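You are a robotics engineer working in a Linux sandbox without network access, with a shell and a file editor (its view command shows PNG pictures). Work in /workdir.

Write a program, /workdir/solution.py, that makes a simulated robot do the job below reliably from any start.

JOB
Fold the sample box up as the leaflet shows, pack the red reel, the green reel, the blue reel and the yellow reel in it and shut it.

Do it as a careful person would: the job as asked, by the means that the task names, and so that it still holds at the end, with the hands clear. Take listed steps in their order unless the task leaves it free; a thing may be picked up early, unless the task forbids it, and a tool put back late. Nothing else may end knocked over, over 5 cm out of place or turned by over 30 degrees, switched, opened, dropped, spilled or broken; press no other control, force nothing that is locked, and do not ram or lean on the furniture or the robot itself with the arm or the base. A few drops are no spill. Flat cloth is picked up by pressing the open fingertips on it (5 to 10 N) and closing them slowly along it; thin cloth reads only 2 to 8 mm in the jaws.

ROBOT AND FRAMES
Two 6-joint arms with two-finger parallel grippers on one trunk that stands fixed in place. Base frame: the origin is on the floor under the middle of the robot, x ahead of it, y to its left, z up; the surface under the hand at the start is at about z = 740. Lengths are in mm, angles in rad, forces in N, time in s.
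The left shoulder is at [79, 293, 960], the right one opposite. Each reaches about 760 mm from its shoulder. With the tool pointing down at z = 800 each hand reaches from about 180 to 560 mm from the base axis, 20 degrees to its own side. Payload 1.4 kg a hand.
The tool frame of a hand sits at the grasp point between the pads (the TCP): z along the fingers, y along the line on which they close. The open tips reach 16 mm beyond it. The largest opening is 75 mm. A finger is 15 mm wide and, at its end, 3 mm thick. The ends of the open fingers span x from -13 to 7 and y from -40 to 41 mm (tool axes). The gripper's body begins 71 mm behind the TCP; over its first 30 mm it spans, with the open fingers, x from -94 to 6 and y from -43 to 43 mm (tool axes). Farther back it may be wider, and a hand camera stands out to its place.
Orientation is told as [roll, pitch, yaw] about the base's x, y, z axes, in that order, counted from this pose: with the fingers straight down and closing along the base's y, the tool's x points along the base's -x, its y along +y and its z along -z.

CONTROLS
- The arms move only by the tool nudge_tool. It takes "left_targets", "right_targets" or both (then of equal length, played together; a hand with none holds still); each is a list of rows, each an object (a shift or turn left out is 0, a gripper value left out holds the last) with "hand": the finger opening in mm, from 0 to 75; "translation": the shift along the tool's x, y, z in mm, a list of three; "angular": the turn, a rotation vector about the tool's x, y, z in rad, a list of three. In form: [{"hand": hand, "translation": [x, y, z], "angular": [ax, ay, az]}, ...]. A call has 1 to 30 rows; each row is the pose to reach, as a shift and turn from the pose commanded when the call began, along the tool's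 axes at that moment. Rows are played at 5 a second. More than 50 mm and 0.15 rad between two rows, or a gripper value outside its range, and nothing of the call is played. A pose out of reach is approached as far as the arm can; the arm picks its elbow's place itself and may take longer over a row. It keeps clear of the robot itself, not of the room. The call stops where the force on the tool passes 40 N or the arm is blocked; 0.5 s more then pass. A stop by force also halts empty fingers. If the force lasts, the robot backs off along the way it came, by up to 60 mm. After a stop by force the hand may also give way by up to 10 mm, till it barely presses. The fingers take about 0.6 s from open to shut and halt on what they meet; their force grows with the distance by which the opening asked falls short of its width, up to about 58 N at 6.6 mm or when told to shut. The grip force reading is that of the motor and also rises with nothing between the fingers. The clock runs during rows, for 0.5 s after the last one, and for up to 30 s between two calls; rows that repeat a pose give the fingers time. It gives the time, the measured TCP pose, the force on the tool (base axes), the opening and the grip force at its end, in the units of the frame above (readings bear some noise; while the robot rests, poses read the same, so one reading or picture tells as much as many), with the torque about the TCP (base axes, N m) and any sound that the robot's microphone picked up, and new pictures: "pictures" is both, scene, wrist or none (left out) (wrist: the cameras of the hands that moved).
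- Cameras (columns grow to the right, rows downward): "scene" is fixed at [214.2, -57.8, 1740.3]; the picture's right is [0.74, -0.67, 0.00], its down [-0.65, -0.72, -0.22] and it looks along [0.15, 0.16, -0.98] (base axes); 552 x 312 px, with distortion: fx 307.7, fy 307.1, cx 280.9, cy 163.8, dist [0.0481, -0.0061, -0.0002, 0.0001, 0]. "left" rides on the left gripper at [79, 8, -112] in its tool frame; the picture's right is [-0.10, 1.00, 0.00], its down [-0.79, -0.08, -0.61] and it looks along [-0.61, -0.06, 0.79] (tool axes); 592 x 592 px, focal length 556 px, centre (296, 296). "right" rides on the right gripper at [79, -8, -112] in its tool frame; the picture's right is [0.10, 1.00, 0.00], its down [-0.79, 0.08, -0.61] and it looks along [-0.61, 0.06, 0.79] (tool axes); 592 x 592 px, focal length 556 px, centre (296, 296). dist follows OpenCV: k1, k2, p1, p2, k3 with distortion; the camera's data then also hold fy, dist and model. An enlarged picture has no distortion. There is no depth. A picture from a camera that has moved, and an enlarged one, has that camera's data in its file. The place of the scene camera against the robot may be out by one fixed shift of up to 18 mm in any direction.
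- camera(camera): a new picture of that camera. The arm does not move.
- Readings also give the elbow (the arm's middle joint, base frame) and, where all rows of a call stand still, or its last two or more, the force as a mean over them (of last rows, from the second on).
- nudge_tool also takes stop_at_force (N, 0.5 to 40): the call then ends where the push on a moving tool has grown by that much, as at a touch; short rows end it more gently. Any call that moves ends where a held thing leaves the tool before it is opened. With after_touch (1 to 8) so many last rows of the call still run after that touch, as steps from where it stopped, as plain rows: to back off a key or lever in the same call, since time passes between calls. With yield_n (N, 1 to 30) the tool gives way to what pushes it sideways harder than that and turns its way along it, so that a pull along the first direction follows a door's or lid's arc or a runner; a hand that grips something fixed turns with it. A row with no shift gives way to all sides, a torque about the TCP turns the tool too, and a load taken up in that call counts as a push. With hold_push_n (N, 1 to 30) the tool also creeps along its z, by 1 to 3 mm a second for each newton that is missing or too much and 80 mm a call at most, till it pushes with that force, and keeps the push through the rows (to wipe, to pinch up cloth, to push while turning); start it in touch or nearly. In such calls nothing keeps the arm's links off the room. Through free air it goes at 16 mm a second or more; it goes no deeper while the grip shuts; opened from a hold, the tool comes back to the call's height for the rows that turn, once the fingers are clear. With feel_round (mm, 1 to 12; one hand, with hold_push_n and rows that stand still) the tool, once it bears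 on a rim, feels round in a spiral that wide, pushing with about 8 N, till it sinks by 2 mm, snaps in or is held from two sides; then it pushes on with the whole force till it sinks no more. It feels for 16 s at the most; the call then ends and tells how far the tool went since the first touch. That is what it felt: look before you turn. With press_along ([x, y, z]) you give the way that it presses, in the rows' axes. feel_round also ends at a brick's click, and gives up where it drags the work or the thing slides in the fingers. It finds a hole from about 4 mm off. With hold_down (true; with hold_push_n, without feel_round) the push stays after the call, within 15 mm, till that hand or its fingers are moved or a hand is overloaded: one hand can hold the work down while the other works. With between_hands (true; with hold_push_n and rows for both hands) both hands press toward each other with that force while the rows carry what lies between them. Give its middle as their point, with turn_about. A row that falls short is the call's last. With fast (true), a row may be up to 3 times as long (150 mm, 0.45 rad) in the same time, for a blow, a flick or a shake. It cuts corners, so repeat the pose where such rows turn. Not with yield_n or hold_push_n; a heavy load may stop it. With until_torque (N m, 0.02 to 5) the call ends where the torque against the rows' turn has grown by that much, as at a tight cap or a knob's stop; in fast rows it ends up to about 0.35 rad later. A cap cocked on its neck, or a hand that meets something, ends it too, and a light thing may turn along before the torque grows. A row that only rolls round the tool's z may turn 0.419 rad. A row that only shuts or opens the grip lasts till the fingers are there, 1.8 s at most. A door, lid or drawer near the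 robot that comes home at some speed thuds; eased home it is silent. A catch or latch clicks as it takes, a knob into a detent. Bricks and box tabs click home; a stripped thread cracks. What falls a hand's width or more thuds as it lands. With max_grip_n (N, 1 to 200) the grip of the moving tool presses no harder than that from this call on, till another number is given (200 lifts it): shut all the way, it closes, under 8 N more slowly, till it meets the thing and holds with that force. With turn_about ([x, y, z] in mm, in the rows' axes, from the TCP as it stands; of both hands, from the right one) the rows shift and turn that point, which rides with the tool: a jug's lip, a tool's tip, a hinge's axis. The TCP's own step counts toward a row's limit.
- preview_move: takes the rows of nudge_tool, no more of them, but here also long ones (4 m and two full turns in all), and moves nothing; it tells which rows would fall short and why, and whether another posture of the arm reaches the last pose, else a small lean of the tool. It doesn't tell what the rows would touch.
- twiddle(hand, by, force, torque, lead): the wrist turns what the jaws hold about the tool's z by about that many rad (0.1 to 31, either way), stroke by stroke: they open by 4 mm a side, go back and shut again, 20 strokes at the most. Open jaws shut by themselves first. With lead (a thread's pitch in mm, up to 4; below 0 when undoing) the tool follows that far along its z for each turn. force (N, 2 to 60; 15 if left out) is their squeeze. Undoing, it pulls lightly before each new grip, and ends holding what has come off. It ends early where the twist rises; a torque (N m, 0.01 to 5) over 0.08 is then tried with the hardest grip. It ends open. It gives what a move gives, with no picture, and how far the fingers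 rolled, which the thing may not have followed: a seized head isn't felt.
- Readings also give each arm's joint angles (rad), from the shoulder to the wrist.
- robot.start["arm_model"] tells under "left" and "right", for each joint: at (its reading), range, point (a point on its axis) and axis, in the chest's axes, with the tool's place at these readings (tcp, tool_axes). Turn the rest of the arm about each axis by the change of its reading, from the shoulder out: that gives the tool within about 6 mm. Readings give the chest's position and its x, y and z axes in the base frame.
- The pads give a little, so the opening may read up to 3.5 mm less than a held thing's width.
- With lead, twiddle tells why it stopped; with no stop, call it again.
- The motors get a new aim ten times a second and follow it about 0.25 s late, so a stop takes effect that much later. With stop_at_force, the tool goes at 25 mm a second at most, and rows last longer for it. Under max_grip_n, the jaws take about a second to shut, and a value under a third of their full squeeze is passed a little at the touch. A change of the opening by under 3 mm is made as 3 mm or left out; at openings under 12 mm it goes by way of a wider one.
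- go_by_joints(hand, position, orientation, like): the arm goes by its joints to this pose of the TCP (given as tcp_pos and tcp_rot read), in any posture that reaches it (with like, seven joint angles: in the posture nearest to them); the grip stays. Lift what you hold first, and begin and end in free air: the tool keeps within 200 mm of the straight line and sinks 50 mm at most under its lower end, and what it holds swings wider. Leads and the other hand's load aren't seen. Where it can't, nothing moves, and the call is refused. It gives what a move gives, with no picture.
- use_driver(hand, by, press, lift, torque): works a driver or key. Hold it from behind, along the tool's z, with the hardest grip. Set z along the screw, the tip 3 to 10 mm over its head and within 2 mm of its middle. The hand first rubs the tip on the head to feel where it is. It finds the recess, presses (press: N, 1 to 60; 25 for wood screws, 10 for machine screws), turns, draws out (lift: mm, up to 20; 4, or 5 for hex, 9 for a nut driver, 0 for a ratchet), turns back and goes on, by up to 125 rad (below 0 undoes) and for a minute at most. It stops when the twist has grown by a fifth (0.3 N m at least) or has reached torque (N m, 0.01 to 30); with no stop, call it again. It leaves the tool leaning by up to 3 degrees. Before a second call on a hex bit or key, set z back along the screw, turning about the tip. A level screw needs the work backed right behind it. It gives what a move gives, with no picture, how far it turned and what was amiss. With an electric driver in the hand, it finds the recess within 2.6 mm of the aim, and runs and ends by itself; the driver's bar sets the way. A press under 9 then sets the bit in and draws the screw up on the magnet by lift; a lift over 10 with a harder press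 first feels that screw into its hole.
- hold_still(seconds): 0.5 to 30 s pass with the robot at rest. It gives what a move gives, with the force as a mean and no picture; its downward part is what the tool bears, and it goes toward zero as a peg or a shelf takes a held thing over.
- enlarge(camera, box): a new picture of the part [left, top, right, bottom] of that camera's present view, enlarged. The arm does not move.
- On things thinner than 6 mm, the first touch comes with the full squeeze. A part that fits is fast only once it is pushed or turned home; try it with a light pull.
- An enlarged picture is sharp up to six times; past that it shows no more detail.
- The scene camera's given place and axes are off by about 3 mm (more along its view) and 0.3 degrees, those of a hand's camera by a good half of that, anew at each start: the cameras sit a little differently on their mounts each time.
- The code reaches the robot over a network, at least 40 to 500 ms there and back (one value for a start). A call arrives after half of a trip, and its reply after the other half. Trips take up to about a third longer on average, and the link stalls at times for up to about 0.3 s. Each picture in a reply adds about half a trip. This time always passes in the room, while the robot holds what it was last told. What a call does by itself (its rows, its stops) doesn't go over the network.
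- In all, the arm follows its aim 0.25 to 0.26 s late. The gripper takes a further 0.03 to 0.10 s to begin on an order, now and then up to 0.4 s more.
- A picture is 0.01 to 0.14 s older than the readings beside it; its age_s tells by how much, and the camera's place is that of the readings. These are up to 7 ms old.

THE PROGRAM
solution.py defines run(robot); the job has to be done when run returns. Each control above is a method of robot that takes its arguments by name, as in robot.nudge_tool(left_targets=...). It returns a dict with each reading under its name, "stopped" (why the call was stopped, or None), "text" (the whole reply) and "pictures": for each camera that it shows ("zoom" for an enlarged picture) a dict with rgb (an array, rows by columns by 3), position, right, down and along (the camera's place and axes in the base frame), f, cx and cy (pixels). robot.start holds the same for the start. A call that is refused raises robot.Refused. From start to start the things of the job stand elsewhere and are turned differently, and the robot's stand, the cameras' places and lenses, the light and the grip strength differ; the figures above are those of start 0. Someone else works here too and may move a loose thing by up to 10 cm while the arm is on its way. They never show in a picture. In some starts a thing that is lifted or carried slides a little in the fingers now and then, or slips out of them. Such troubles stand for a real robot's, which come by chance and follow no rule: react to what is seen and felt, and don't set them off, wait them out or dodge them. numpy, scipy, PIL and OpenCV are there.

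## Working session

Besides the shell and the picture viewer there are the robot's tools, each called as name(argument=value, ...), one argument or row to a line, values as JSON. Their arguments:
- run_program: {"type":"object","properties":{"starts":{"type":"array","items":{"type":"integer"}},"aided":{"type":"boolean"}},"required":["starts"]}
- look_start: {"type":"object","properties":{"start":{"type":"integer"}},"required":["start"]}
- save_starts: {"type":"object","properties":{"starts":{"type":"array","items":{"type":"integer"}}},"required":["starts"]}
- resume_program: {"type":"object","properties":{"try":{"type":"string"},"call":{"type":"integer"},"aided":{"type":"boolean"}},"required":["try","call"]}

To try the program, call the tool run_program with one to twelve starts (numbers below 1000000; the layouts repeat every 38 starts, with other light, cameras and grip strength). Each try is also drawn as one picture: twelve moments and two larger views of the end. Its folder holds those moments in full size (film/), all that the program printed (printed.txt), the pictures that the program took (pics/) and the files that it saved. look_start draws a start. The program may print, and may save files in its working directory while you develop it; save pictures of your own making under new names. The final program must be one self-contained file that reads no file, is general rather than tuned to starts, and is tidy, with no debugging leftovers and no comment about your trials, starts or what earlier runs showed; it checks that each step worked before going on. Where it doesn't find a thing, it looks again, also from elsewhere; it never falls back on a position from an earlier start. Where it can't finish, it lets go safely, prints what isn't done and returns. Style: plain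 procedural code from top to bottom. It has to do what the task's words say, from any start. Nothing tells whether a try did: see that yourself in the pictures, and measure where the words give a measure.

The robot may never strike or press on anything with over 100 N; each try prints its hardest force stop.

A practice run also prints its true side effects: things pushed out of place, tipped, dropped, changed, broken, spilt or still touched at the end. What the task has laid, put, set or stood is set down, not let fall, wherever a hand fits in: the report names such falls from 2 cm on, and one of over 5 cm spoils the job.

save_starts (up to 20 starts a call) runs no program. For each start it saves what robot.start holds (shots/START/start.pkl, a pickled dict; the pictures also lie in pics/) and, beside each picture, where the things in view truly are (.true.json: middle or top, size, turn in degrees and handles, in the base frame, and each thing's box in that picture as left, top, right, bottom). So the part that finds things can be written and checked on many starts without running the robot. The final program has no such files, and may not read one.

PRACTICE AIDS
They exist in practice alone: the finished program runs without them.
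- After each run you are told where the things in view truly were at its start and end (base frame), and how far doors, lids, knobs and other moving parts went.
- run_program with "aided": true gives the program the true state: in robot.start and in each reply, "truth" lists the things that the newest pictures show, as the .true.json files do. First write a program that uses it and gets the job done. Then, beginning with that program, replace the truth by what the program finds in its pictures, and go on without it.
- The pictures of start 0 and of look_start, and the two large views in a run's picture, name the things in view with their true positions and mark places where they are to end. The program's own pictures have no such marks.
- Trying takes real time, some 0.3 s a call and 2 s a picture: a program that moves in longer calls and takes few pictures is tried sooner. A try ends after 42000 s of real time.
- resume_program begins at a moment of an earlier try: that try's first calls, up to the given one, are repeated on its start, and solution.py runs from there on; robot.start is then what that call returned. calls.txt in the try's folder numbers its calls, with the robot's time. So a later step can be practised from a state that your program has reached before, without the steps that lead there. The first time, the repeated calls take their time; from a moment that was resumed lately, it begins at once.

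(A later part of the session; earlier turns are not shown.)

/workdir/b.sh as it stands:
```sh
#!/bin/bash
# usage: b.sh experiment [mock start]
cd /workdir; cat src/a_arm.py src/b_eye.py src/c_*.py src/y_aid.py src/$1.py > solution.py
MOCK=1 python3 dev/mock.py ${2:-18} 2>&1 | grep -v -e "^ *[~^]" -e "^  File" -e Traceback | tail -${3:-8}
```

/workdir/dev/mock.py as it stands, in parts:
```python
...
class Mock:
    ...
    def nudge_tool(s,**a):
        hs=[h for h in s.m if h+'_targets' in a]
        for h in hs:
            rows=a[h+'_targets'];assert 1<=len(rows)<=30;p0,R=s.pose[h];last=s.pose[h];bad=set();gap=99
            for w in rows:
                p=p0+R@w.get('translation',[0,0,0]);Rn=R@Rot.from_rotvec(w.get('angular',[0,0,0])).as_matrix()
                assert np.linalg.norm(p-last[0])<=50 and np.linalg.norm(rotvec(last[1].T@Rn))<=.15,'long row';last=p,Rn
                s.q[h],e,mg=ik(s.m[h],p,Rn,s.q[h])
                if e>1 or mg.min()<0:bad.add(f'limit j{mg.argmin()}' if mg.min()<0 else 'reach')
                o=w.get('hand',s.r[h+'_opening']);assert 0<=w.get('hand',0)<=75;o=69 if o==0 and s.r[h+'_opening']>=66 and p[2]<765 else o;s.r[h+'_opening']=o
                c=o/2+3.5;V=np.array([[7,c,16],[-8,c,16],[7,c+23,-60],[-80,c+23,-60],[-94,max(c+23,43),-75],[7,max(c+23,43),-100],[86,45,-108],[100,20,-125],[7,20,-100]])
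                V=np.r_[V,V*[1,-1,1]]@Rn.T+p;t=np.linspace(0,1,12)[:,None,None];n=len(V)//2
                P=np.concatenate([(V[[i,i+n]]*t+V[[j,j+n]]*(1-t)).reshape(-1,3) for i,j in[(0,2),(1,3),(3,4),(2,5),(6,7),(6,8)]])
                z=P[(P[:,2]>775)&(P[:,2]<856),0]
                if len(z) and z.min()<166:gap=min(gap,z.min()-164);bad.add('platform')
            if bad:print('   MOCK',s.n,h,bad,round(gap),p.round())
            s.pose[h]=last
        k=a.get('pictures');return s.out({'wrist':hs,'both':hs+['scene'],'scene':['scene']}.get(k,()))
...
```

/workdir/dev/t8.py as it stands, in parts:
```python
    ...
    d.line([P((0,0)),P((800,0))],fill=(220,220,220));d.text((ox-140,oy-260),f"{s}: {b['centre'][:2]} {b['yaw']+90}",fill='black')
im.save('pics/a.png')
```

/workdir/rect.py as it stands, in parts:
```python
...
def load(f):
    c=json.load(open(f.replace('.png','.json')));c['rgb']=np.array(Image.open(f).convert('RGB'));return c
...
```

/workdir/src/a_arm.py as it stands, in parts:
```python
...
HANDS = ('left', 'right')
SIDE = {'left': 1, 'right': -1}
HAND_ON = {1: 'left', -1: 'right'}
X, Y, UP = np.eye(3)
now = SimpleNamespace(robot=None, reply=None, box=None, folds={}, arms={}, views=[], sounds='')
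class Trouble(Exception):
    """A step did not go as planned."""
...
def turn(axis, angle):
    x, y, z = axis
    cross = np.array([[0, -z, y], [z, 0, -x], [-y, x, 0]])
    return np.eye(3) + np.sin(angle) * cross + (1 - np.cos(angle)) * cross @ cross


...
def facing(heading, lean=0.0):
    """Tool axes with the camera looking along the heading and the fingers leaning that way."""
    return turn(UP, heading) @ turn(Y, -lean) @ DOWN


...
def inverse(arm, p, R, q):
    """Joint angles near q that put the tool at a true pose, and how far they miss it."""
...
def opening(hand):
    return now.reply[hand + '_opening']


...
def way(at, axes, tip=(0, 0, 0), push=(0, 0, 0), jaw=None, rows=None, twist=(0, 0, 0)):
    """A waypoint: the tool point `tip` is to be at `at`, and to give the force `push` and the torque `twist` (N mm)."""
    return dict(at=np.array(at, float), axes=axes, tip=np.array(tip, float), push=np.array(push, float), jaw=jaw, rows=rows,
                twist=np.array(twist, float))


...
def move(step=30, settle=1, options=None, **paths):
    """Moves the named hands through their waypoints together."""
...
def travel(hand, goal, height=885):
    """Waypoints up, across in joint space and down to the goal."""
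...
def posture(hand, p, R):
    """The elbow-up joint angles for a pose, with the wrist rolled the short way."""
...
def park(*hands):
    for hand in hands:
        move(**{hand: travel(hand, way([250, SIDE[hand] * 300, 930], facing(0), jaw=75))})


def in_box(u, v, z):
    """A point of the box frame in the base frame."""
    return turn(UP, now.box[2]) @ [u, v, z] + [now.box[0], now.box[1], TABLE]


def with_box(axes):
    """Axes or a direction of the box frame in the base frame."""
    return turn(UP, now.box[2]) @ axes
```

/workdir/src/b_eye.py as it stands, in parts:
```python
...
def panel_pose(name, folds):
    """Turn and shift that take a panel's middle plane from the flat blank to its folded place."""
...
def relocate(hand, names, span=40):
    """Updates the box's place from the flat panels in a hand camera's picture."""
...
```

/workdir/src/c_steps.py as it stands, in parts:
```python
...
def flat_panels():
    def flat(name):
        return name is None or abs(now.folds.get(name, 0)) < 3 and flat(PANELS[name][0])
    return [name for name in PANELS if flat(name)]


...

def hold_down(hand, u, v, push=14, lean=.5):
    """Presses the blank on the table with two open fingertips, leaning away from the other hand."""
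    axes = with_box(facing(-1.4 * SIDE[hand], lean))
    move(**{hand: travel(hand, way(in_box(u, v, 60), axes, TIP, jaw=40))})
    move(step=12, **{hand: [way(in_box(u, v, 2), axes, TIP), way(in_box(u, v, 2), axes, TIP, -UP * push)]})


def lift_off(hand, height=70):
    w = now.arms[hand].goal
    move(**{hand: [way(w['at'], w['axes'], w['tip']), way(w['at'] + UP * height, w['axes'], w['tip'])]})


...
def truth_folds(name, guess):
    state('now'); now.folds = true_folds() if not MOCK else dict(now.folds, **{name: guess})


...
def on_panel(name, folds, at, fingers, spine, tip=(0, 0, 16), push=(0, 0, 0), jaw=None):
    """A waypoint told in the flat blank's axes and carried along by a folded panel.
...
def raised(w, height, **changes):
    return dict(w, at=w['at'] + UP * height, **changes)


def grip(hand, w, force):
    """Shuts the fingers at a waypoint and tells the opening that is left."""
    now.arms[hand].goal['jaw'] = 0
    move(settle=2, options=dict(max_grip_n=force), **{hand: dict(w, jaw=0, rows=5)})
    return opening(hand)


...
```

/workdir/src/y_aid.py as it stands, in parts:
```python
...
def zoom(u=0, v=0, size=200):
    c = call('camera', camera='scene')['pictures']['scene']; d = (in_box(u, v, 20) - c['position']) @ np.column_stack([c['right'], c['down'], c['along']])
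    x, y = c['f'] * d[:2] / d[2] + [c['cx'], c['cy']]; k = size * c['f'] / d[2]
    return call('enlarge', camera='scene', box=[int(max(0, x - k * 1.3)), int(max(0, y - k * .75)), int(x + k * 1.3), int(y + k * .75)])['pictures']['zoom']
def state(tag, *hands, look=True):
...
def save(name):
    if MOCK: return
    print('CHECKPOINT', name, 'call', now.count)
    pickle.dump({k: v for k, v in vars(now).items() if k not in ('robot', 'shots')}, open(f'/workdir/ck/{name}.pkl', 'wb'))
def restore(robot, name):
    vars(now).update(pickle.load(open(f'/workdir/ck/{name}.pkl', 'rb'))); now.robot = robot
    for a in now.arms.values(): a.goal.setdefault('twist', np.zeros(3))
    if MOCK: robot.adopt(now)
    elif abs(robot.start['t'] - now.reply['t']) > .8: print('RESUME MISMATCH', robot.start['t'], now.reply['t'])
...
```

```bash
cd /workdir; cat > src/c_z_front.py <<'E'


def swung(w, pitch, shift=0, height=0, push=(0, 0, 0), twist=0):
    """A waypoint carried along with the box, which is tipped nose down about its front crease, shifted and raised."""
    R, centre = turn(with_box(Y), -np.radians(pitch)), in_box(-71.6, 0, 0)
    return way(centre + R @ (w['at'] - centre) + with_box([shift, 0, height]), R @ w['axes'], w['tip'], with_box(push), w['jaw'],
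               twist=with_box(-Y) * twist)


def nose_up(w, tilt, **load):
    """A waypoint carried along with the box, which is tilted on the end of its tuck."""
    return swung(w, -tilt, 362 * (1 - np.cos(np.radians(tilt))), 362 * np.sin(np.radians(tilt)), **load)


def side_grasp(hand, angle, h=12, jaw=0, u=-48, lean=-.2):
    s, name = SIDE[hand], hand + ' side'
    return on_panel(name, {name: angle}, (u, s * (81.5 + h), 0), (np.sin(lean), -s * np.cos(lean), 0), -X, jaw=jaw)


def break_front(hand, upto=66, tilt=15):
    """Takes the box by a side wall, tips it on to its nose so that the table bends the front wall up, and lifts that end."""
    angle = now.folds[hand + ' side']
    move(**{hand: travel(hand, side_grasp(hand, angle, 75, 30))})
    move(step=15, **{hand: side_grasp(hand, angle, jaw=30)})
    grip(hand, side_grasp(hand, angle), 200); state('grip', hand)
    held = side_grasp(hand, 88)
    out = max(0, now.table_edge + 175 - now.box[0])

    def tipped(degrees, load=1, height=0):
        shift = np.interp(degrees, [0, 25, 42, 52], [out, out + 25, max(out + 25, 395 - now.box[0]), max(out + 25, 425 - now.box[0])])
        down = np.interp(degrees, [0, 15, 30], [6, 6, 4]) * load
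        return swung(held, degrees, shift, height, (load * (20 < degrees < 52) * 1.5, 0, -down), np.interp(degrees, [0, 10, 25], [100, 500, 300]) * load)

    move(step=10, **{hand: [held, tipped(0, 0)]})
    move(**{hand: [tipped(a) for a in np.linspace(0, upto, 24)]}); state('tip', hand)
    move(**{hand: [tipped(a, np.interp(a, [upto / 2, upto], [0, .8])) for a in np.linspace(upto, 25, 12)] + [tipped(25, 0, 112)]})
    truth_folds('front', upto / 2 - 3)
    move(step=10, **{hand: [swung(held, 0, 0, 108), nose_up(held, tilt)]})
    state('lifted', hand)


def roll_front(carrier, tilt=15, upto=62):
    """The other hand takes the inner wall, stands the front wall up and bends the inner wall over it."""
    hand = HAND_ON[-SIDE[carrier]]
    s, rest = SIDE[hand], now.folds['front']

    def at(front, over=0, tilt=0, jaw=0, u=-137, down=0, twist=0):
        w = on_panel('inner', {'front': front, 'top': over * .7, 'inner': over * .3}, (u, s * 32, 0), (np.cos(.45), -s * np.sin(.45), 0), s * Y, jaw=jaw)
        return nose_up(w, tilt, push=(0, 0, -down), twist=-twist)

    move(**{hand: travel(hand, at(rest, 0, tilt, 50, -200), 930)})
    move(step=12, **{hand: at(rest, 0, tilt, 50)})
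    grip(hand, at(rest, 0, tilt), 200); state('grip', hand)
    if opening(hand) < 1: raise Trouble('missed')
    move(**{carrier: [nose_up(side_grasp(carrier, 80, jaw=30), tilt), nose_up(side_grasp(carrier, 76, 70, 30, lean=.15), tilt)]})
    park(carrier); state('alone', hand)
    move(step=10, **{hand: [at(a, 0, np.interp(a, [65, 88], [tilt, 0]), twist=2 * (a - rest)) for a in np.linspace(rest, 88, 16)]}); state('up', hand)
    save('up7')
    for part in np.array_split(np.linspace(0, upto, 18), 3):
        move(**{hand: [at(90, a, down=6, twist=np.interp(a, [0, 12, 30], [200, 400, 250])) for a in part]}); state('over %.0f' % part[-1], hand)
    return at
E
cat > src/e5.py <<'E'
def run(robot):
    restore(robot, 'ears7'); now.table_edge = 101
    break_front('left'); roll_front('left'); zoom()
    save('over7')
E
sed -i "s/o=69 if o==0 and s.r\[h+'_opening'\]>=66 and p\[2\]<765 else o;/o=69 if o==0 and s.r[h+'_opening']>=66 and p[2]<765 else max(o,2.5);/" dev/mock.py; ./b.sh e5 7 20
```

```text
   MOCK 4 left {'platform'} -1 [323.  75. 764.]
   room right 172 0.038 [249. -56. 799.] [ 0.53  1.13  1.31  1.5   0.69 -1.26]
mock ok 18 calls
```

```bash
cd /workdir; sed -i 's/\[0, 25, 42, 52\], \[out, out + 25, max(out + 25, 395 - now.box\[0\]), max(out + 25, 425 - now.box\[0\])\]/[0, 25, 42, 56], [out, out + 25, max(out + 25, 395 - now.box[0]), max(out + 25, 442 - now.box[0])]/' src/c_z_front.py; ./b.sh e5 7 20
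```

```text
   MOCK 4 left {'platform'} -1 [339.  75. 762.]
   room right 172 0.038 [249. -56. 799.] [ 0.53  1.13  1.31  1.5   0.69 -1.26]
mock ok 18 calls
```

resume_program(
  try="050_start7",
  call=157,
  aided=true,
)

```text
start 7: the program crashed; ended at 398 s after 6 calls; force stops 0; side effects: sample box left side is still touched; picture: runs/052_start7/film.png
truly, at the start (base frame, mm): sample box middle [306.0, -21.0, 741.0], turned -90.0 degrees; reel middle [336.0, 304.0, 754.0], turned 93.0 degrees; sample box inside top [307.0, -21.0, 743.0], turned -90.0 degrees; reel middle [246.0, 299.0, 754.0], turned 93.0 degrees; reel middle [303.0, -382.0, 754.0], turned -19.0 degrees; reel middle [332.0, -297.0, 754.0], turned -19.0 degrees; sample box left side middle [305.0, 85.0, 741.0], turned to -0.0 degrees (shut 90.0, open 0.0); sample box right back ear middle [401.0, -126.0, 741.0], turned to 0.0 degrees (shut 90.0, open 0.0); sample box right side middle [306.0, -126.0, 741.0], turned to -0.0 degrees (shut 90.0, open 0.0); sample box left back ear middle [400.0, 85.0, 741.0], turned to 0.0 degrees (shut 90.0, open 0.0); sample box left front ear middle [207.0, 84.0, 741.0], turned to -0.0 degrees (shut 90.0, open 0.0); sample box back wall middle [401.0, -20.0, 741.0], turned to -0.0 degrees (shut 90.0, open 0.0); sample box right lid wing middle [495.0, -115.0, 741.0], turned to 0.0 degrees (shut 90.0, open 0.0); sample box right front ear middle [209.0, -127.0, 741.0], turned to -0.0 degrees (shut 90.0, open 0.0); sample box front wall middle [210.0, -21.0, 741.0], turned to -0.0 degrees (shut 90.0, open 0.0); second sample tray middle [318.0, -340.0, 746.0], turned -19.0 degrees
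truly, at the end (base frame, mm): sample box middle [332.0, -18.0, 775.0], turned -90.0 degrees; reel middle [336.0, 304.0, 754.0], turned 93.0 degrees; sample box inside top [333.0, -18.0, 777.0], turned -90.0 degrees; reel middle [246.0, 299.0, 754.0], turned 93.0 degrees; reel middle [303.0, -382.0, 754.0], turned -19.0 degrees; reel middle [332.0, -297.0, 754.0], turned -19.0 degrees; sample box left front ear middle [262.0, 35.0, 769.0], turned to 95.4 degrees (shut 90.0, open 0.0); sample box left side middle [321.0, 64.0, 797.0], turned to 88.3 degrees (shut 90.0, open 0.0); sample box front wall middle [243.0, -19.0, 743.0], turned to 22.8 degrees (shut 90.0, open 0.0); sample box wall top middle [216.0, -19.0, 742.0], turned to 2.5 degrees (shut 90.0, open 0.0); sample box left back ear middle [380.0, 37.0, 826.0], turned to 95.1 degrees (shut 90.0, open 0.0); sample box inner wall middle [189.0, -19.0, 742.0], turned to 0.6 degrees (shut 90.0, open 0.0); sample box right front ear middle [259.0, -79.0, 775.0], turned to 94.3 degrees (shut 90.0, open 0.0); sample box back wall middle [418.0, -18.0, 817.0], turned to -1.1 degrees (shut 90.0, open 0.0); sample box right side middle [322.0, -107.0, 796.0], turned to 72.3 degrees (shut 90.0, open 0.0); sample box right back ear middle [378.0, -81.0, 832.0], turned to 94.8 degrees (shut 90.0, open 0.0)
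truly, parts that move: sample box left side turns from 90 (shut) to 0 (open) degrees: -0 at the start, -0 to 88.3 on the way, 88.3 at the end; sample box right back ear turns from 90 (shut) to 0 (open) degrees: 0 at the start, -0.7 to 172 on the way, 94.8 at the end; sample box right side turns from 90 (shut) to 0 (open) degrees: -0 at the start, -0 to 84.7 on the way, 72.3 at the end; sample box left back ear turns from 90 (shut) to 0 (open) degrees: 0 at the start, -0.8 to 172 on the way, 95.1 at the end; sample box left front ear turns from 90 (shut) to 0 (open) degrees: -0 at the start, -0.8 to 172 on the way, 95.4 at the end; sample box back wall turns from 90 (shut) to 0 (open) degrees: -0 at the start, -1.1 to -0 on the way, -1.1 at the end; sample box right lid wing turns from 90 (shut) to 0 (open) degrees: 0 at the start, 0 to 0 on the way, 0 at the end; sample box right front ear turns from 90 (shut) to 0 (open) degrees: -0 at the start, -0.9 to 172 on the way, 94.3 at the end
grip #161 l e[-4,1,-3] F[-2,1,2] o2.3 g58 | 308,-21,742 y1 t0 lfe=96 ls=73 lbe=95 rfe=95 rs=72 rbe=95 
   TEXT ['t: 398.2', "left hand out of reach, approached as far as the arm can: row 11 (row 11: the arm would meet the robot's body; short by 9.0 mm and 0.052 rad)", "left joints allow a turn about the tool's z of: [2.793, -1.222]"]
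Traceback (most recent call last):
  File "solution.py", line 802, in run
    break_front('left'); roll_front('left'); zoom()
    ~~~~~~~~~~~^^^^^^^^
  File "solution.py", line 711, in break_front
    move(**{hand: [tipped(a) for a in np.linspace(0, upto, 24)]}); state('tip', hand)
    ~~~~^^^^^^^^^^^^^^^^^^^^^^^^^^^^^^^^^^^^^^^^^^^^^^^^^^^^^^^^^
  File "solution.py", line 212, in move
    play({hand: path[first:first + 30] for hand, path in fine.items()}, options or {})
    ~~~~^^^^^^^^^^^^^^^^^^^^^^^^^^^^^^^^^^^^^^^^^^^^^^^^^^^^^^^^^^^^^^^^^^^^^^^^^^^^^^
  File "solution.py", line 229, in play
    raise Trouble(f"a move was cut short: {reply['stopped'] or 'out of reach'}")
<run_path>.Trouble: a move was cut short: out of reach
```

```bash
cd /workdir; python3 - <<'E'
import cv2,numpy as np,json
for n in 7,12,15,16,14,0:
    im=cv2.imread(f'shots/{n}/pics/000_scene.png'); c=json.load(open(f'shots/{n}/pics/000_scene.json'))
    hsv=cv2.cvtColor(im,cv2.COLOR_BGR2HSV); m=((hsv[...,1]<45)&(hsv[...,2]>140)).astype(np.uint8)
    m=cv2.morphologyEx(m,cv2.MORPH_CLOSE,np.ones((3,3)))
    cs=cv2.findContours(m,cv2.RETR_EXTERNAL,cv2.CHAIN_APPROX_NONE)[0]; k=max(cs,key=cv2.contourArea)
    q=cv2.approxPolyDP(cv2.convexHull(k),6,True)[:,0].astype(float)
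    if n==7: print(c.keys())
    K=np.array([[c['f'],0,c['cx']],[0,c.get('fy',c['f']),c['cy']],[0,0,1]]); A=np.column_stack([c['right'],c['down'],c['along']]); p=np.array(c['position'])
    r=np.c_[cv2.undistortPoints(q[:,None],K,np.array(c.get('dist',[0]*5),float))[:,0],np.ones(len(q))]@A.T
    g=p+r*((740-p[2])/r[:,2:])
    print(n,q.astype(int).tolist(),g[:,:2].round().astype(int).tolist())
    i=np.argsort(g[:,0]); b=g[i[:2]]; e=(b[1]-b[0])/np.linalg.norm(b[1]-b[0])
    for j in i[2:]:
        bb=b[np.argmin(np.abs((b-g[j])@e))]; t=((bb-p)@e)/(r[j]@e); print('   top',(p+t*r[j]).round())
E
```

```text
dict_keys(['position', 'right', 'down', 'along', 'f', 'cx', 'cy', 'fy', 'dist', 'model', 'age_s'])
7 [[335, 0], [420, 6], [439, 24], [443, 88], [386, 150], [299, 73]] [[1013, 262], [1210, 12], [1197, -88], [1000, -259], [684, -261], [695, 153]]
   top [ 889. -267.  913.]
   top [ 836.  149. 1011.]
   top [ 421. -254. 1730.]
   top [1597.  128.  252.]
12 [[420, 0], [388, 94], [259, 76], [234, 1]] [[1077, -260], [699, -186], [693, 228], [966, 368]]
   top [ 575.  226. 1191.]
   top [ 834. -184.  988.]
15 [[305, 0], [374, 0], [471, 49], [408, 140], [379, 133], [297, 77], [290, 55]] [[976, 317], [1104, 131], [1097, -210], [714, -199], [687, -123], [712, 170], [767, 233]]
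   top [ 2092.  -244. -1501.]
   top [675. 174. 878.]
   top [ 724.  169. 1024.]
   top [2027. -238. -175.]
   top [1118.  136.  726.]
16 [[332, 0], [399, 0], [491, 77], [407, 149], [303, 60]] [[906, 192], [1046, 35], [1031, -334], [689, -290], [693, 124]]
   top [786. 124. 933.]
   top [ 831. -291. 1008.]
   top [1362.  118.  324.]
14 [[216, 12], [352, 14], [336, 93], [230, 91]] [[1149, 280], [1150, -270], [820, -206], [821, 212]]
   top [968. 212. 996.]
   top [ 978. -206.  983.]
0 [[491, 0], [497, 84], [414, 148], [326, 65], [344, 6]] [[1348, 51], [1108, -180], [732, -148], [728, 271], [942, 399]]
   top [ 738.  271. 1021.]
   top [ 864. -147. 1013.]
   top [-888. -163. 2712.]
```

```bash
cd /workdir; cat > /tmp/r.py <<'E'
import cv2,numpy as np,json,sys
out=[]
for n in map(int,sys.argv[1:]):
    im=cv2.imread(f'shots/{n}/pics/000_scene.png'); c=json.load(open(f'shots/{n}/pics/000_scene.json'))
    K=np.array([[c['f'],0,c['cx']],[0,c.get('fy',c['f']),c['cy']],[0,0,1]]); A=np.column_stack([c['right'],c['down'],c['along']]); p=np.array(c['position'])
    xs=np.arange(900,50,-2.5); ys=np.arange(450,-450,-2.5); X,Y=np.meshgrid(xs,ys,indexing='ij')
    d=(np.stack([X,Y,X*0+740],-1)-p)@A
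    uv=cv2.projectPoints(d.reshape(-1,3),np.zeros(3),np.zeros(3),K,np.array(c.get('dist',[0]*5),float))[0].reshape(*X.shape,2).astype(np.float32)
    r=cv2.remap(im,uv[...,0]-.5,uv[...,1]-.5,cv2.INTER_CUBIC)
    for x in range(100,900,100):
        k=int((900-x)/2.5); r[k,::4]=(255,255,0); cv2.putText(r,str(x),(0,k),0,.35,(255,255,0))
    cv2.putText(r,str(n),(320,15),0,.6,(0,0,255),2); out.append(r)
while len(out)%4: out.append(out[0]*0)
cv2.imwrite('pics/a.png',np.vstack([np.hstack(out[i:i+4]) for i in range(0,len(out),4)]))
E
python3 /tmp/r.py 7 10 12 15 16 2 18 14
```

```text
(no output)
```

View /workdir/pics/a.png

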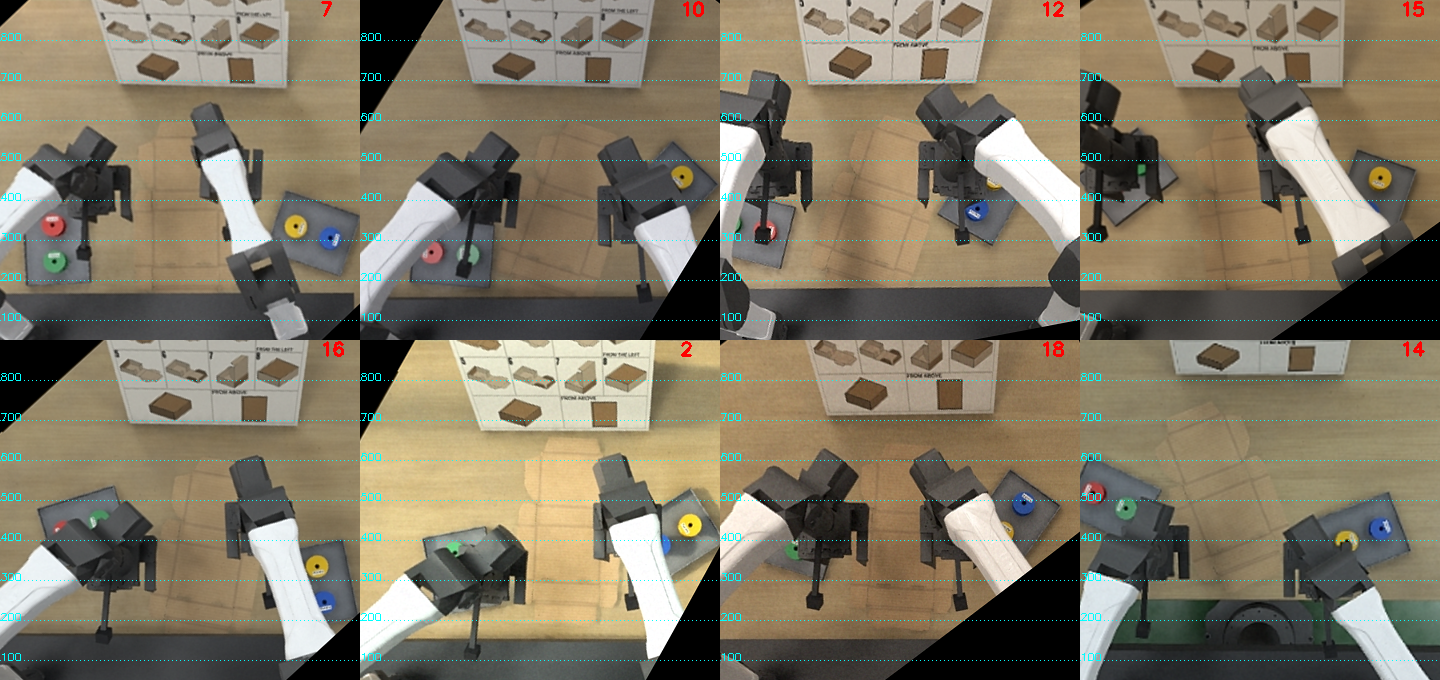

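```bash
cd /workdir; python3 - <<'E'
s=open('dev/mock.py').read()
s=s.replace("gap=min(gap,z.min()-164);bad.add('platform')","gap,where=min((gap,where),(z.min()-164,p.round().tolist()));bad.add('platform')").replace("gap=99","gap=99;where=[]").replace("round(gap),p.round())","round(gap),where or p.round())")
open('dev/mock.py','w').write(s)
s=open('src/y_aid.py').read()
s+='''
def room(hand, w):
    arm = now.arms[hand]; p = w['at'] - w['axes'] @ w['tip']; q = posture(hand, p, w['axes']); q, miss = inverse(arm, p, w['axes'], q)
    r = np.minimum(q - arm.limits[:, 0], arm.limits[:, 1] - q)
    return f'{r.min():5.2f}j{r.argmin()}' if miss < 1 else '  far  '
'''
open('src/y_aid.py','w').write(s)
E
cat > src/e6.py <<'E'
def run(robot):
    restore(robot, 'ears7'); s=-1
    for x in 316, 345:
      for y in -40,0,40:
        now.box=np.array([x,y,0.])
        for lean in .45,.7:
            print(x,y,lean,[room('right',on_panel('inner', {'front': 90, 'top': over * .7, 'inner': over * .3}, (-137, s * 32, 0), (np.cos(lean), -s * np.sin(lean), 0), s * Y)) for over in (40,50,60,70)],
                  [room('left',nose_up(side_grasp('left',88,lean=l),15)) for l in (-.1,-.2,-.3)])
E
./b.sh e6 7 20
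```

```text
316 -40 0.45 [' 0.46j3', ' 0.23j3', '-0.01j3', '-0.28j3'] [' 0.28j3', ' 0.17j3', ' 0.06j3']
316 -40 0.7 [' 0.62j4', ' 0.45j3', ' 0.19j3', '-0.08j3'] [' 0.28j3', ' 0.17j3', ' 0.06j3']
316 0 0.45 [' 0.49j3', ' 0.25j3', '-0.02j3', '-0.33j3'] [' 0.32j3', ' 0.22j3', ' 0.11j3']
316 0 0.7 [' 0.59j4', ' 0.52j4', ' 0.27j3', '-0.04j3'] [' 0.32j3', ' 0.22j3', ' 0.11j3']
316 40 0.45 [' 0.50j3', ' 0.26j3', '-0.04j3', '-0.41j3'] [' 0.35j3', ' 0.25j3', ' 0.15j3']
316 40 0.7 [' 0.59j4', ' 0.49j4', ' 0.36j3', ' 0.01j3'] [' 0.35j3', ' 0.25j3', ' 0.15j3']
345 -40 0.45 [' 0.36j3', ' 0.11j3', '-0.15j3', '-0.45j3'] [' 0.19j3', ' 0.07j3', '-0.06j3']
345 -40 0.7 [' 0.57j3', ' 0.32j3', ' 0.06j3', '-0.22j3'] [' 0.19j3', ' 0.07j3', '-0.06j3']
345 0 0.45 [' 0.38j3', ' 0.12j3', '-0.18j3', '-0.56j3'] [' 0.25j3', ' 0.13j3', ' 0.01j3']
345 0 0.7 [' 0.60j4', ' 0.41j3', ' 0.12j3', '-0.20j3'] [' 0.25j3', ' 0.13j3', ' 0.01j3']
345 40 0.45 [' 0.38j3', ' 0.11j3', '-0.24j3', '  far  '] [' 0.28j3', ' 0.17j3', ' 0.05j3']
345 40 0.7 [' 0.59j4', ' 0.49j3', ' 0.19j3', '-0.18j3'] [' 0.28j3', ' 0.17j3', ' 0.05j3']
mock ok 0 calls
```

```bash
cd /workdir; python3 - <<'E'
s=open('src/c_z_front.py').read()
a=s.index("    out = max(0, now.table_edge"); b=s.index("def roll_front")
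s=s[:a]+'''    nearest = max(345, now.table_edge + 175)

    def tipped(degrees, load=1, height=0):
        shift = max(nearest, np.interp(degrees, [5, 30, 56], [345, 395, 445])) - now.box[0]
        down = np.interp(degrees, [0, 15, 30], [6, 6, 4]) * load
        return swung(held, degrees, shift, height, (load * (5 < degrees < 56) * 1.5, 0, -down), np.interp(degrees, [0, 10, 25], [100, 500, 300]) * load)

    move(step=10, **{hand: [held, tipped(0, 0)]})
    move(**{hand: [tipped(a) for a in np.linspace(0, upto, 24)]}); state('tip', hand)
    move(**{hand: [tipped(a, np.interp(a, [upto / 2, upto], [0, .8])) for a in np.linspace(upto, 25, 12)] + [tipped(15, 0, 90)]})
    truth_folds('front', upto / 2 - 3)
    now.box = np.array([316, now.box[1], now.box[2]])
    move(step=10, **{hand: nose_up(side_grasp(hand, 88), tilt)})
    state('lifted', hand)


'''+s[b:]
s=s.replace("lean=-.2):","lean=-.23):").replace("upto=62):","upto=55):").replace("(np.cos(.45), -s * np.sin(.45), 0)","(np.cos(.55), -s * np.sin(.55), 0)")
open('src/c_z_front.py','w').write(s)
E
./b.sh e5 7 20
```

```text
mock ok 18 calls
```

resume_program(
  try="050_start7",
  call=157,
  aided=true,
)

```text
start 7: the program ran to its end; ended at 438 s after 28 calls; force stops 0; side effects: sample box inner is still touched; picture: runs/053_start7/film.png
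truly, at the start (base frame, mm): sample box middle [306.0, -21.0, 741.0], turned -90.0 degrees; reel middle [336.0, 304.0, 754.0], turned 93.0 degrees; sample box inside top [307.0, -21.0, 743.0], turned -90.0 degrees; reel middle [246.0, 299.0, 754.0], turned 93.0 degrees; reel middle [303.0, -382.0, 754.0], turned -19.0 degrees; reel middle [332.0, -297.0, 754.0], turned -19.0 degrees; sample box left side middle [305.0, 85.0, 741.0], turned to -0.0 degrees (shut 90.0, open 0.0); sample box right back ear middle [401.0, -126.0, 741.0], turned to 0.0 degrees (shut 90.0, open 0.0); sample box right side middle [306.0, -126.0, 741.0], turned to -0.0 degrees (shut 90.0, open 0.0); sample box left back ear middle [400.0, 85.0, 741.0], turned to 0.0 degrees (shut 90.0, open 0.0); sample box left front ear middle [207.0, 84.0, 741.0], turned to -0.0 degrees (shut 90.0, open 0.0); sample box back wall middle [401.0, -20.0, 741.0], turned to -0.0 degrees (shut 90.0, open 0.0); sample box right lid wing middle [495.0, -115.0, 741.0], turned to 0.0 degrees (shut 90.0, open 0.0); sample box right front ear middle [209.0, -127.0, 741.0], turned to -0.0 degrees (shut 90.0, open 0.0); sample box front wall middle [210.0, -21.0, 741.0], turned to -0.0 degrees (shut 90.0, open 0.0); second sample tray middle [318.0, -340.0, 746.0], turned -19.0 degrees
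truly, at the end (base frame, mm): sample box middle [347.0, -35.0, 741.0], turned -91.0 degrees; reel middle [336.0, 304.0, 754.0], turned 93.0 degrees; reel middle [246.0, 299.0, 754.0], turned 93.0 degrees; reel middle [303.0, -382.0, 754.0], turned -19.0 degrees; reel middle [332.0, -297.0, 754.0], turned -19.0 degrees; sample box inner wall middle [254.0, -33.0, 792.0], turned to 83.8 degrees (shut 90.0, open 0.0); sample box right front ear middle [279.0, -95.0, 773.0], turned to 93.6 degrees (shut 90.0, open 0.0); sample box wall top middle [236.0, -33.0, 775.0], turned to 20.9 degrees (shut 90.0, open 0.0); sample box front wall middle [256.0, -33.0, 757.0], turned to 39.3 degrees (shut 90.0, open 0.0); sample box left front ear middle [282.0, 26.0, 773.0], turned to 94.0 degrees (shut 90.0, open 0.0); sample box right side middle [345.0, -124.0, 765.0], turned to 72.3 degrees (shut 90.0, open 0.0); sample box left side middle [348.0, 53.0, 765.0], turned to 73.6 degrees (shut 90.0, open 0.0); sample box left back ear middle [414.0, 26.0, 772.0], turned to 94.7 degrees (shut 90.0, open 0.0); sample box back wall middle [442.0, -37.0, 741.0], turned to -0.0 degrees (shut 90.0, open 0.0); first sample tray middle [291.0, 301.0, 746.0], turned 93.0 degrees; sample box lid middle [533.0, -39.0, 741.0], turned to 0.0 degrees (shut 90.0, open 0.0)
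truly, parts that move: sample box left side turns from 90 (shut) to 0 (open) degrees: -0 at the start, -0 to 88.8 on the way, 73.6 at the end; sample box right back ear turns from 90 (shut) to 0 (open) degrees: 0 at the start, 0 to 94.9 on the way, 94.4 at the end; sample box right side turns from 90 (shut) to 0 (open) degrees: -0 at the start, -0 to 72.3 on the way, 72.3 at the end; sample box left back ear turns from 90 (shut) to 0 (open) degrees: 0 at the start, 0 to 95.1 on the way, 94.7 at the end; sample box left front ear turns from 90 (shut) to 0 (open) degrees: -0 at the start, -0 to 96 on the way, 94 at the end; sample box back wall turns from 90 (shut) to 0 (open) degrees: -0 at the start, -1.3 to 3.1 on the way, -0 at the end; sample box right lid wing turns from 90 (shut) to 0 (open) degrees: 0 at the start, 0 to 0 on the way, 0 at the end; sample box right front ear turns from 90 (shut) to 0 (open) degrees: -0 at the start, -0 to 94.9 on the way, 93.6 at the end
grip #161 l e[-3,1,-3] F[-2,2,2] o2.3 g58 | 307,-21,742 y1 t0 lfe=96 ls=73 lbe=95 rfe=95 rs=72 rbe=95 
tip #164 l e[-4,3,-7] F[1,0,3] o1.9 g57 | 397,-17,807 y-1 t65 lfe=95 ls=89 front=64 lbe=95 rfe=94 rs=72 rbe=95 
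now #166 | 373,-3,805 y10 t38 lfe=95 ls=53 front=30 lbe=95 rfe=94 rs=72 rbe=95 
lifted #168 l e[3,-1,0] F[-5,2,1] o1.9 g58 | 328,-23,804 y-2 t17 lfe=95 ls=78 front=30 lbe=95 rfe=94 back=3 rs=72 rbe=95 
grip #172 r e[1,-3,-3] F[-1,2,0] o2.3 g57 | 338,-23,811 y2 t14 lfe=95 inner=3 ls=86 top=3 front=25 rfe=94 lbe=95 rs=72 rbe=94 
alone #175 r e[1,-2,-3] F[-1,1,-1] o1.9 g57 | 335,-23,807 y2 t15 front=27 rfe=94 lfe=94 rs=72 ls=74 rbe=94 lbe=95 
up #177 r e[-6,0,3] F[-3,0,7] o1.9 g58 | 339,-22,746 y1 t3 inner=20 top=19 rfe=94 front=50 lfe=94 rs=72 ls=74 rbe=94 lbe=95 
CHECKPOINT up7 call 177
over 16 #179 r e[-9,-8,-8] F[-4,0,2] o1.9 g57 | 344,-36,742 y-1 t0 inner=48 top=21 rfe=94 front=38 lfe=94 rs=72 ls=74 rbe=94 lbe=95 
over 36 #181 r e[-7,-9,-9] F[-4,0,4] o1.9 g58 | 345,-37,742 y-1 t0 inner=64 rfe=94 top=21 front=40 lfe=94 rs=72 ls=74 rbe=94 lbe=95 
over 55 #183 r e[-4,-8,-10] F[-5,-1,4] o1.9 g57 | 347,-35,741 y-1 t0 inner=84 rfe=94 top=21 front=39 lfe=94 rs=72 rbe=94 ls=74 lbe=95 
CHECKPOINT over7 call 185
```

```bash
cd /workdir; python3 - <<'E'
s=open('src/c_z_front.py').read()
s=s.replace("held = side_grasp(hand, 88)","held = side_grasp(hand, 74)")
s=s.replace("""np.linspace(upto, 25, 12)] + [tipped(15, 0, 90)]})
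    truth_folds('front', upto / 2 - 3)
    now.box = np.array([316, now.box[1], now.box[2]])
    move(step=10, **{hand: nose_up(side_grasp(hand, 88), tilt)})
""","""np.linspace(upto, 0, 18)] + [nose_up(tipped(0, 0), 6)]})
    truth_folds('front', upto / 2 - 3)
    now.box = np.array([316, now.box[1], now.box[2]])
    move(step=10, **{hand: nose_up(side_grasp(hand, 69), tilt)})
""")
s=s.replace("nose_up(side_grasp(carrier, 80, jaw=30), tilt), nose_up(side_grasp(carrier, 76, 70, 30, lean=.15), tilt)","nose_up(side_grasp(carrier, 72, jaw=30), tilt), nose_up(side_grasp(carrier, 72, 70, 30, lean=.15), tilt)")
s=s.replace("push=(0, 0, -down), twist=-twist)","push=(down * .25, 0, -down), twist=-twist)")
s=s.replace("""[at(a, 0, np.interp(a, [65, 88], [tilt, 0]), twist=2 * (a - rest)) for a in np.linspace(rest, 88, 16)]}); state('up', hand)
""","""[at(a, 0, np.interp(a, [65, 90], [tilt, 8]), twist=3 * (a - rest)) for a in np.linspace(rest, 90, 16)] + [at(90, 10, 8, twist=220)]}); state('up', hand)
    move(step=6, **{hand: [at(90, 10, 0, twist=220), at(90, 10, 0, down=7, twist=220)]}); state('down', hand)
""")
s=s.replace("np.linspace(0, upto, 18), 3)","np.linspace(10, upto, 18), 3)").replace("down=6, twist=np.interp(a, [0, 12, 30], [200, 400, 250])","down=7, twist=np.interp(a, [10, 20, 35], [220, 400, 250])")
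open('src/c_z_front.py','w').write(s)
E
./b.sh e5 7 20
```

```text
mock ok 19 calls
```

resume_program(
  try="050_start7",
  call=157,
  aided=true,
)

```text
start 7: the program ran to its end; ended at 440 s after 30 calls; force stops 0; side effects: sample box inner is still touched; sample box right front ear is still touched; picture: runs/054_start7/film.png
truly, at the start (base frame, mm): sample box middle [306.0, -21.0, 741.0], turned -90.0 degrees; reel middle [336.0, 304.0, 754.0], turned 93.0 degrees; sample box inside top [307.0, -21.0, 743.0], turned -90.0 degrees; reel middle [246.0, 299.0, 754.0], turned 93.0 degrees; reel middle [303.0, -382.0, 754.0], turned -19.0 degrees; reel middle [332.0, -297.0, 754.0], turned -19.0 degrees; sample box left side middle [305.0, 85.0, 741.0], turned to -0.0 degrees (shut 90.0, open 0.0); sample box right back ear middle [401.0, -126.0, 741.0], turned to 0.0 degrees (shut 90.0, open 0.0); sample box right side middle [306.0, -126.0, 741.0], turned to -0.0 degrees (shut 90.0, open 0.0); sample box left back ear middle [400.0, 85.0, 741.0], turned to 0.0 degrees (shut 90.0, open 0.0); sample box left front ear middle [207.0, 84.0, 741.0], turned to -0.0 degrees (shut 90.0, open 0.0); sample box back wall middle [401.0, -20.0, 741.0], turned to -0.0 degrees (shut 90.0, open 0.0); sample box right lid wing middle [495.0, -115.0, 741.0], turned to 0.0 degrees (shut 90.0, open 0.0); sample box right front ear middle [209.0, -127.0, 741.0], turned to -0.0 degrees (shut 90.0, open 0.0); sample box front wall middle [210.0, -21.0, 741.0], turned to -0.0 degrees (shut 90.0, open 0.0); second sample tray middle [318.0, -340.0, 746.0], turned -19.0 degrees
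truly, at the end (base frame, mm): sample box middle [345.0, -33.0, 742.0], turned -91.0 degrees; reel middle [336.0, 304.0, 754.0], turned 93.0 degrees; reel middle [246.0, 299.0, 754.0], turned 93.0 degrees; reel middle [303.0, -382.0, 754.0], turned -19.0 degrees; reel middle [332.0, -297.0, 754.0], turned -19.0 degrees; sample box right front ear middle [278.0, -93.0, 773.0], turned to 94.2 degrees (shut 90.0, open 0.0); sample box inner wall middle [260.0, -32.0, 791.0], turned to 10.2 degrees (shut 90.0, open 0.0); sample box wall top middle [239.0, -31.0, 774.0], turned to 94.0 degrees (shut 90.0, open 0.0); sample box front wall middle [255.0, -32.0, 757.0], turned to 38.6 degrees (shut 90.0, open 0.0); sample box right side middle [344.0, -122.0, 765.0], turned to 72.3 degrees (shut 90.0, open 0.0); sample box left front ear middle [281.0, 32.0, 775.0], turned to 94.6 degrees (shut 90.0, open 0.0); sample box left side middle [347.0, 57.0, 764.0], turned to 67.3 degrees (shut 90.0, open 0.0); sample box left back ear middle [412.0, 31.0, 774.0], turned to 94.7 degrees (shut 90.0, open 0.0); sample box back wall middle [441.0, -35.0, 742.0], turned to -0.0 degrees (shut 90.0, open 0.0); first sample tray middle [291.0, 301.0, 746.0], turned 93.0 degrees; sample box lid middle [531.0, -37.0, 741.0], turned to 0.0 degrees (shut 90.0, open 0.0)
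truly, parts that move: sample box left side turns from 90 (shut) to 0 (open) degrees: -0 at the start, -0 to 76 on the way, 67.3 at the end; sample box right back ear turns from 90 (shut) to 0 (open) degrees: 0 at the start, 0 to 94.9 on the way, 94.4 at the end; sample box right side turns from 90 (shut) to 0 (open) degrees: -0 at the start, -0 to 72.3 on the way, 72.3 at the end; sample box left back ear turns from 90 (shut) to 0 (open) degrees: 0 at the start, 0 to 95.1 on the way, 94.7 at the end; sample box left front ear turns from 90 (shut) to 0 (open) degrees: -0 at the start, -0 to 96 on the way, 94.6 at the end; sample box back wall turns from 90 (shut) to 0 (open) degrees: -0 at the start, -1.2 to 1.7 on the way, -0 at the end; sample box right lid wing turns from 90 (shut) to 0 (open) degrees: 0 at the start, 0 to 0 on the way, 0 at the end; sample box right front ear turns from 90 (shut) to 0 (open) degrees: -0 at the start, -0 to 94.9 on the way, 94.2 at the end
grip #161 l e[-5,2,-3] F[-2,2,2] o2.3 g58 | 307,-20,742 y0 t0 lfe=96 ls=73 lbe=95 rfe=95 rs=72 rbe=95 
tip #164 l e[-4,6,-7] F[2,0,5] o1.9 g56 | 395,-15,808 y-1 t65 lfe=95 ls=76 front=63 top=2 lbe=95 rfe=94 rs=72 rbe=95 
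now #166 | 353,-21,765 y0 t6 lfe=95 ls=70 front=30 lbe=95 rfe=94 rs=72 rbe=95 
lifted #168 l e[2,1,-1] F[-1,0,-2] o1.9 g57 | 331,-22,808 y-1 t16 lfe=95 ls=62 front=30 lbe=95 rfe=94 back=2 rs=72 rbe=95 
grip #172 r e[2,0,0] F[-1,1,1] o2.3 g57 | 339,-22,814 y1 t14 lfe=95 inner=3 ls=67 top=2 front=25 rfe=94 lbe=95 rs=72 rbe=94 
alone #175 r e[1,0,-2] F[-2,1,1] o1.9 g57 | 335,-20,809 y2 t15 front=27 rfe=94 lfe=95 rs=72 ls=67 rbe=94 lbe=95 
up #177 r e[-3,-2,0] F[-2,0,1] o1.9 g57 | 323,-24,766 y0 t13 inner=13 top=13 rfe=94 front=68 lfe=95 rs=72 rbe=94 ls=67 lbe=95 
down #179 r e[-12,-1,7] F[-1,2,11] o2.3 g57 | 322,-26,744 y-1 t2 inner=15 top=26 rfe=94 front=62 lfe=95 rs=72 rbe=94 ls=67 lbe=95 
CHECKPOINT up7 call 179
over 23 #181 r e[-7,-8,-6] F[-5,0,4] o1.9 g57 | 338,-36,742 y-1 t0 inner=14 rfe=94 top=58 front=43 lfe=95 rs=72 rbe=94 ls=67 lbe=95 
over 39 #183 r e[-1,-7,-9] F[-5,-1,4] o1.9 g57 | 344,-34,741 y-1 t0 inner=12 rfe=94 top=76 front=40 rs=72 lfe=95 rbe=94 ls=67 lbe=95 
over 55 #185 r e[1,-7,-11] F[-5,-1,5] o1.9 g57 | 345,-33,742 y-1 t0 rfe=94 inner=10 top=94 front=39 rs=72 lfe=95 rbe=94 ls=67 lbe=95 
CHECKPOINT over7 call 187
```

```bash
cd /workdir; cat > src/c_z_front.py <<'E'


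def swung(w, pitch, shift=0, height=0, push=(0, 0, 0), twist=0):
    """A waypoint carried along with the box, which is tipped nose down about its front crease, shifted and raised."""
    R, centre = turn(with_box(Y), -np.radians(pitch)), in_box(-71.6, 0, 0)
    return way(centre + R @ (w['at'] - centre) + with_box([shift, 0, height]), R @ w['axes'], w['tip'], with_box(push), w['jaw'],
               twist=with_box(-Y) * twist)


def side_grasp(hand, angle, h=12, jaw=0, u=-48, lean=-.25):
    s, name = SIDE[hand], hand + ' side'
    return on_panel(name, {name: angle}, (u, s * (81.5 + h), 0), (np.sin(lean), -s * np.cos(lean), 0), -X, jaw=jaw)


def break_front(hand, place, upto=68):
    """Takes the box by a side wall and tips it on to its nose, so that the table bends the front wall up."""
    angle = now.folds[hand + ' side']
    move(**{hand: travel(hand, side_grasp(hand, angle, 75, 30))})
    move(step=15, **{hand: side_grasp(hand, angle, jaw=30)})
    grip(hand, side_grasp(hand, angle), 200); state('grip', hand)
    held = side_grasp(hand, 84)
    nearest = max(place, now.table_edge + 175)

    def tipped(degrees, load=1):
        shift = max(nearest, np.interp(degrees, [5, 30, 56], [345, 395, 445])) - now.box[0]
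        down = np.interp(degrees, [0, 15, 30], [6, 6, 4]) * load
        return swung(held, degrees, shift, 0, (load * (15 < degrees < 56) * 1.5, 0, -down), np.interp(degrees, [0, 10, 25], [100, 500, 300]) * load)

    move(step=10, **{hand: [held, tipped(0, 0)]})
    move(**{hand: [tipped(a) for a in np.linspace(0, upto, 24)]}); state('tip', hand)
    move(**{hand: [tipped(a, np.interp(a, [upto / 2, upto], [0, .8])) for a in np.linspace(upto, 0, 18)]})
    now.box = np.array([place, *now.box[1:]])
    move(step=10, **{hand: [side_grasp(hand, 84), side_grasp(hand, 76), side_grasp(hand, 74, jaw=30), side_grasp(hand, 74, 75, 30, lean=0)]})
    truth_folds('front', upto / 2 - 3)


def roll_front(hand, v=38, reach=33):
    """The back of the far finger stands the front wall up, its tip rolls the inner wall over, and the jaws press that home."""
    s, rest = SIDE[hand], now.folds['front']

    def at(total, force=0, back=0, up=0):
        a = np.radians(total)
        folds = {'front': min(total, 90), 'top': np.clip(total - 90, 0, 90), 'inner': max(total - 180, 0)}
        R, shift = panel_pose('inner', folds)
        if total < 111:
            point = R @ [-173.9, s * v, -1.4] + shift - [8, 0, 13.5]
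        else:
            point = R @ [-126.4 - reach, s * v, -1.4] + shift - X * np.interp(total, [160, 200], [3, 0])
        jaw = np.interp(total, [70, 120, 190, 215], [0, 60, 60, point[0] + 75]) if total < 215 else point[0] + 75
        normal = np.array([np.sin(a), 0, np.cos(a)]) if total > 90 else X
        if total > 215:
            normal[0] = 0
        axes = with_box(facing(-s * np.pi / 2, np.interp(total, [50, 110], [.25, .45])))
        return way(in_box(*(point - X * back + UP * up)), axes, (4, s * jaw / 2, 16), with_box(normal * force), jaw)

    move(step=12, options=dict(max_grip_n=200), **{hand: travel(hand, at(rest, 0, 8, 50)) + [at(rest, 0, 8), at(rest), at(rest, 2)]}); state('touch', hand)
    for part in np.array_split(np.arange(rest, 266, 4.), 10):
        move(**{hand: [at(a, np.interp(a, [rest, 60, 88, 100, 112, 130, 180, 200, 215, 235], [2, 3, 3, 6, 7, 5, 6, 10, 9, 6])) for a in part]}); state('roll %.0f' % part[-1], hand)
    grip(hand, at(270), 200); state('home', hand)
    w = now.arms[hand].goal
    move(step=10, **{hand: [dict(w, jaw=40, tip=np.array([4, 0, 16.])), raised(w, 70, jaw=40, tip=np.array([4, 0, 16.]))]})
E
python3 - <<'E'
s=open('/workdir/src/c_steps.py').read()
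s=s.replace("def hold_down(hand, u, v, push=14, lean=.5):","def hold_down(hand, u, v, push=14, jaw=40, lean=.5):").replace("TIP, jaw=40))})","TIP, jaw=jaw))})")
open('/workdir/src/c_steps.py','w').write(s)
E
cat > src/e5.py <<'E'
def run(robot):
    restore(robot, 'ears7'); now.table_edge = 120
    break_front('left', 378); park('left')
    move(settle=2, right=travel('right', way(in_box(40, -20, 110), with_box(facing(0, .1)), jaw=75)))
    relocate('right', flat_panels()); park('right')
    hold_down('left', 28, 48, 20, 20); save('front7')
    roll_front('right'); lift_off('left'); state('free'); park(*HANDS); zoom()
    save('rolled7')
E
./b.sh e5 7 20
```

```text
mock ok 31 calls
```

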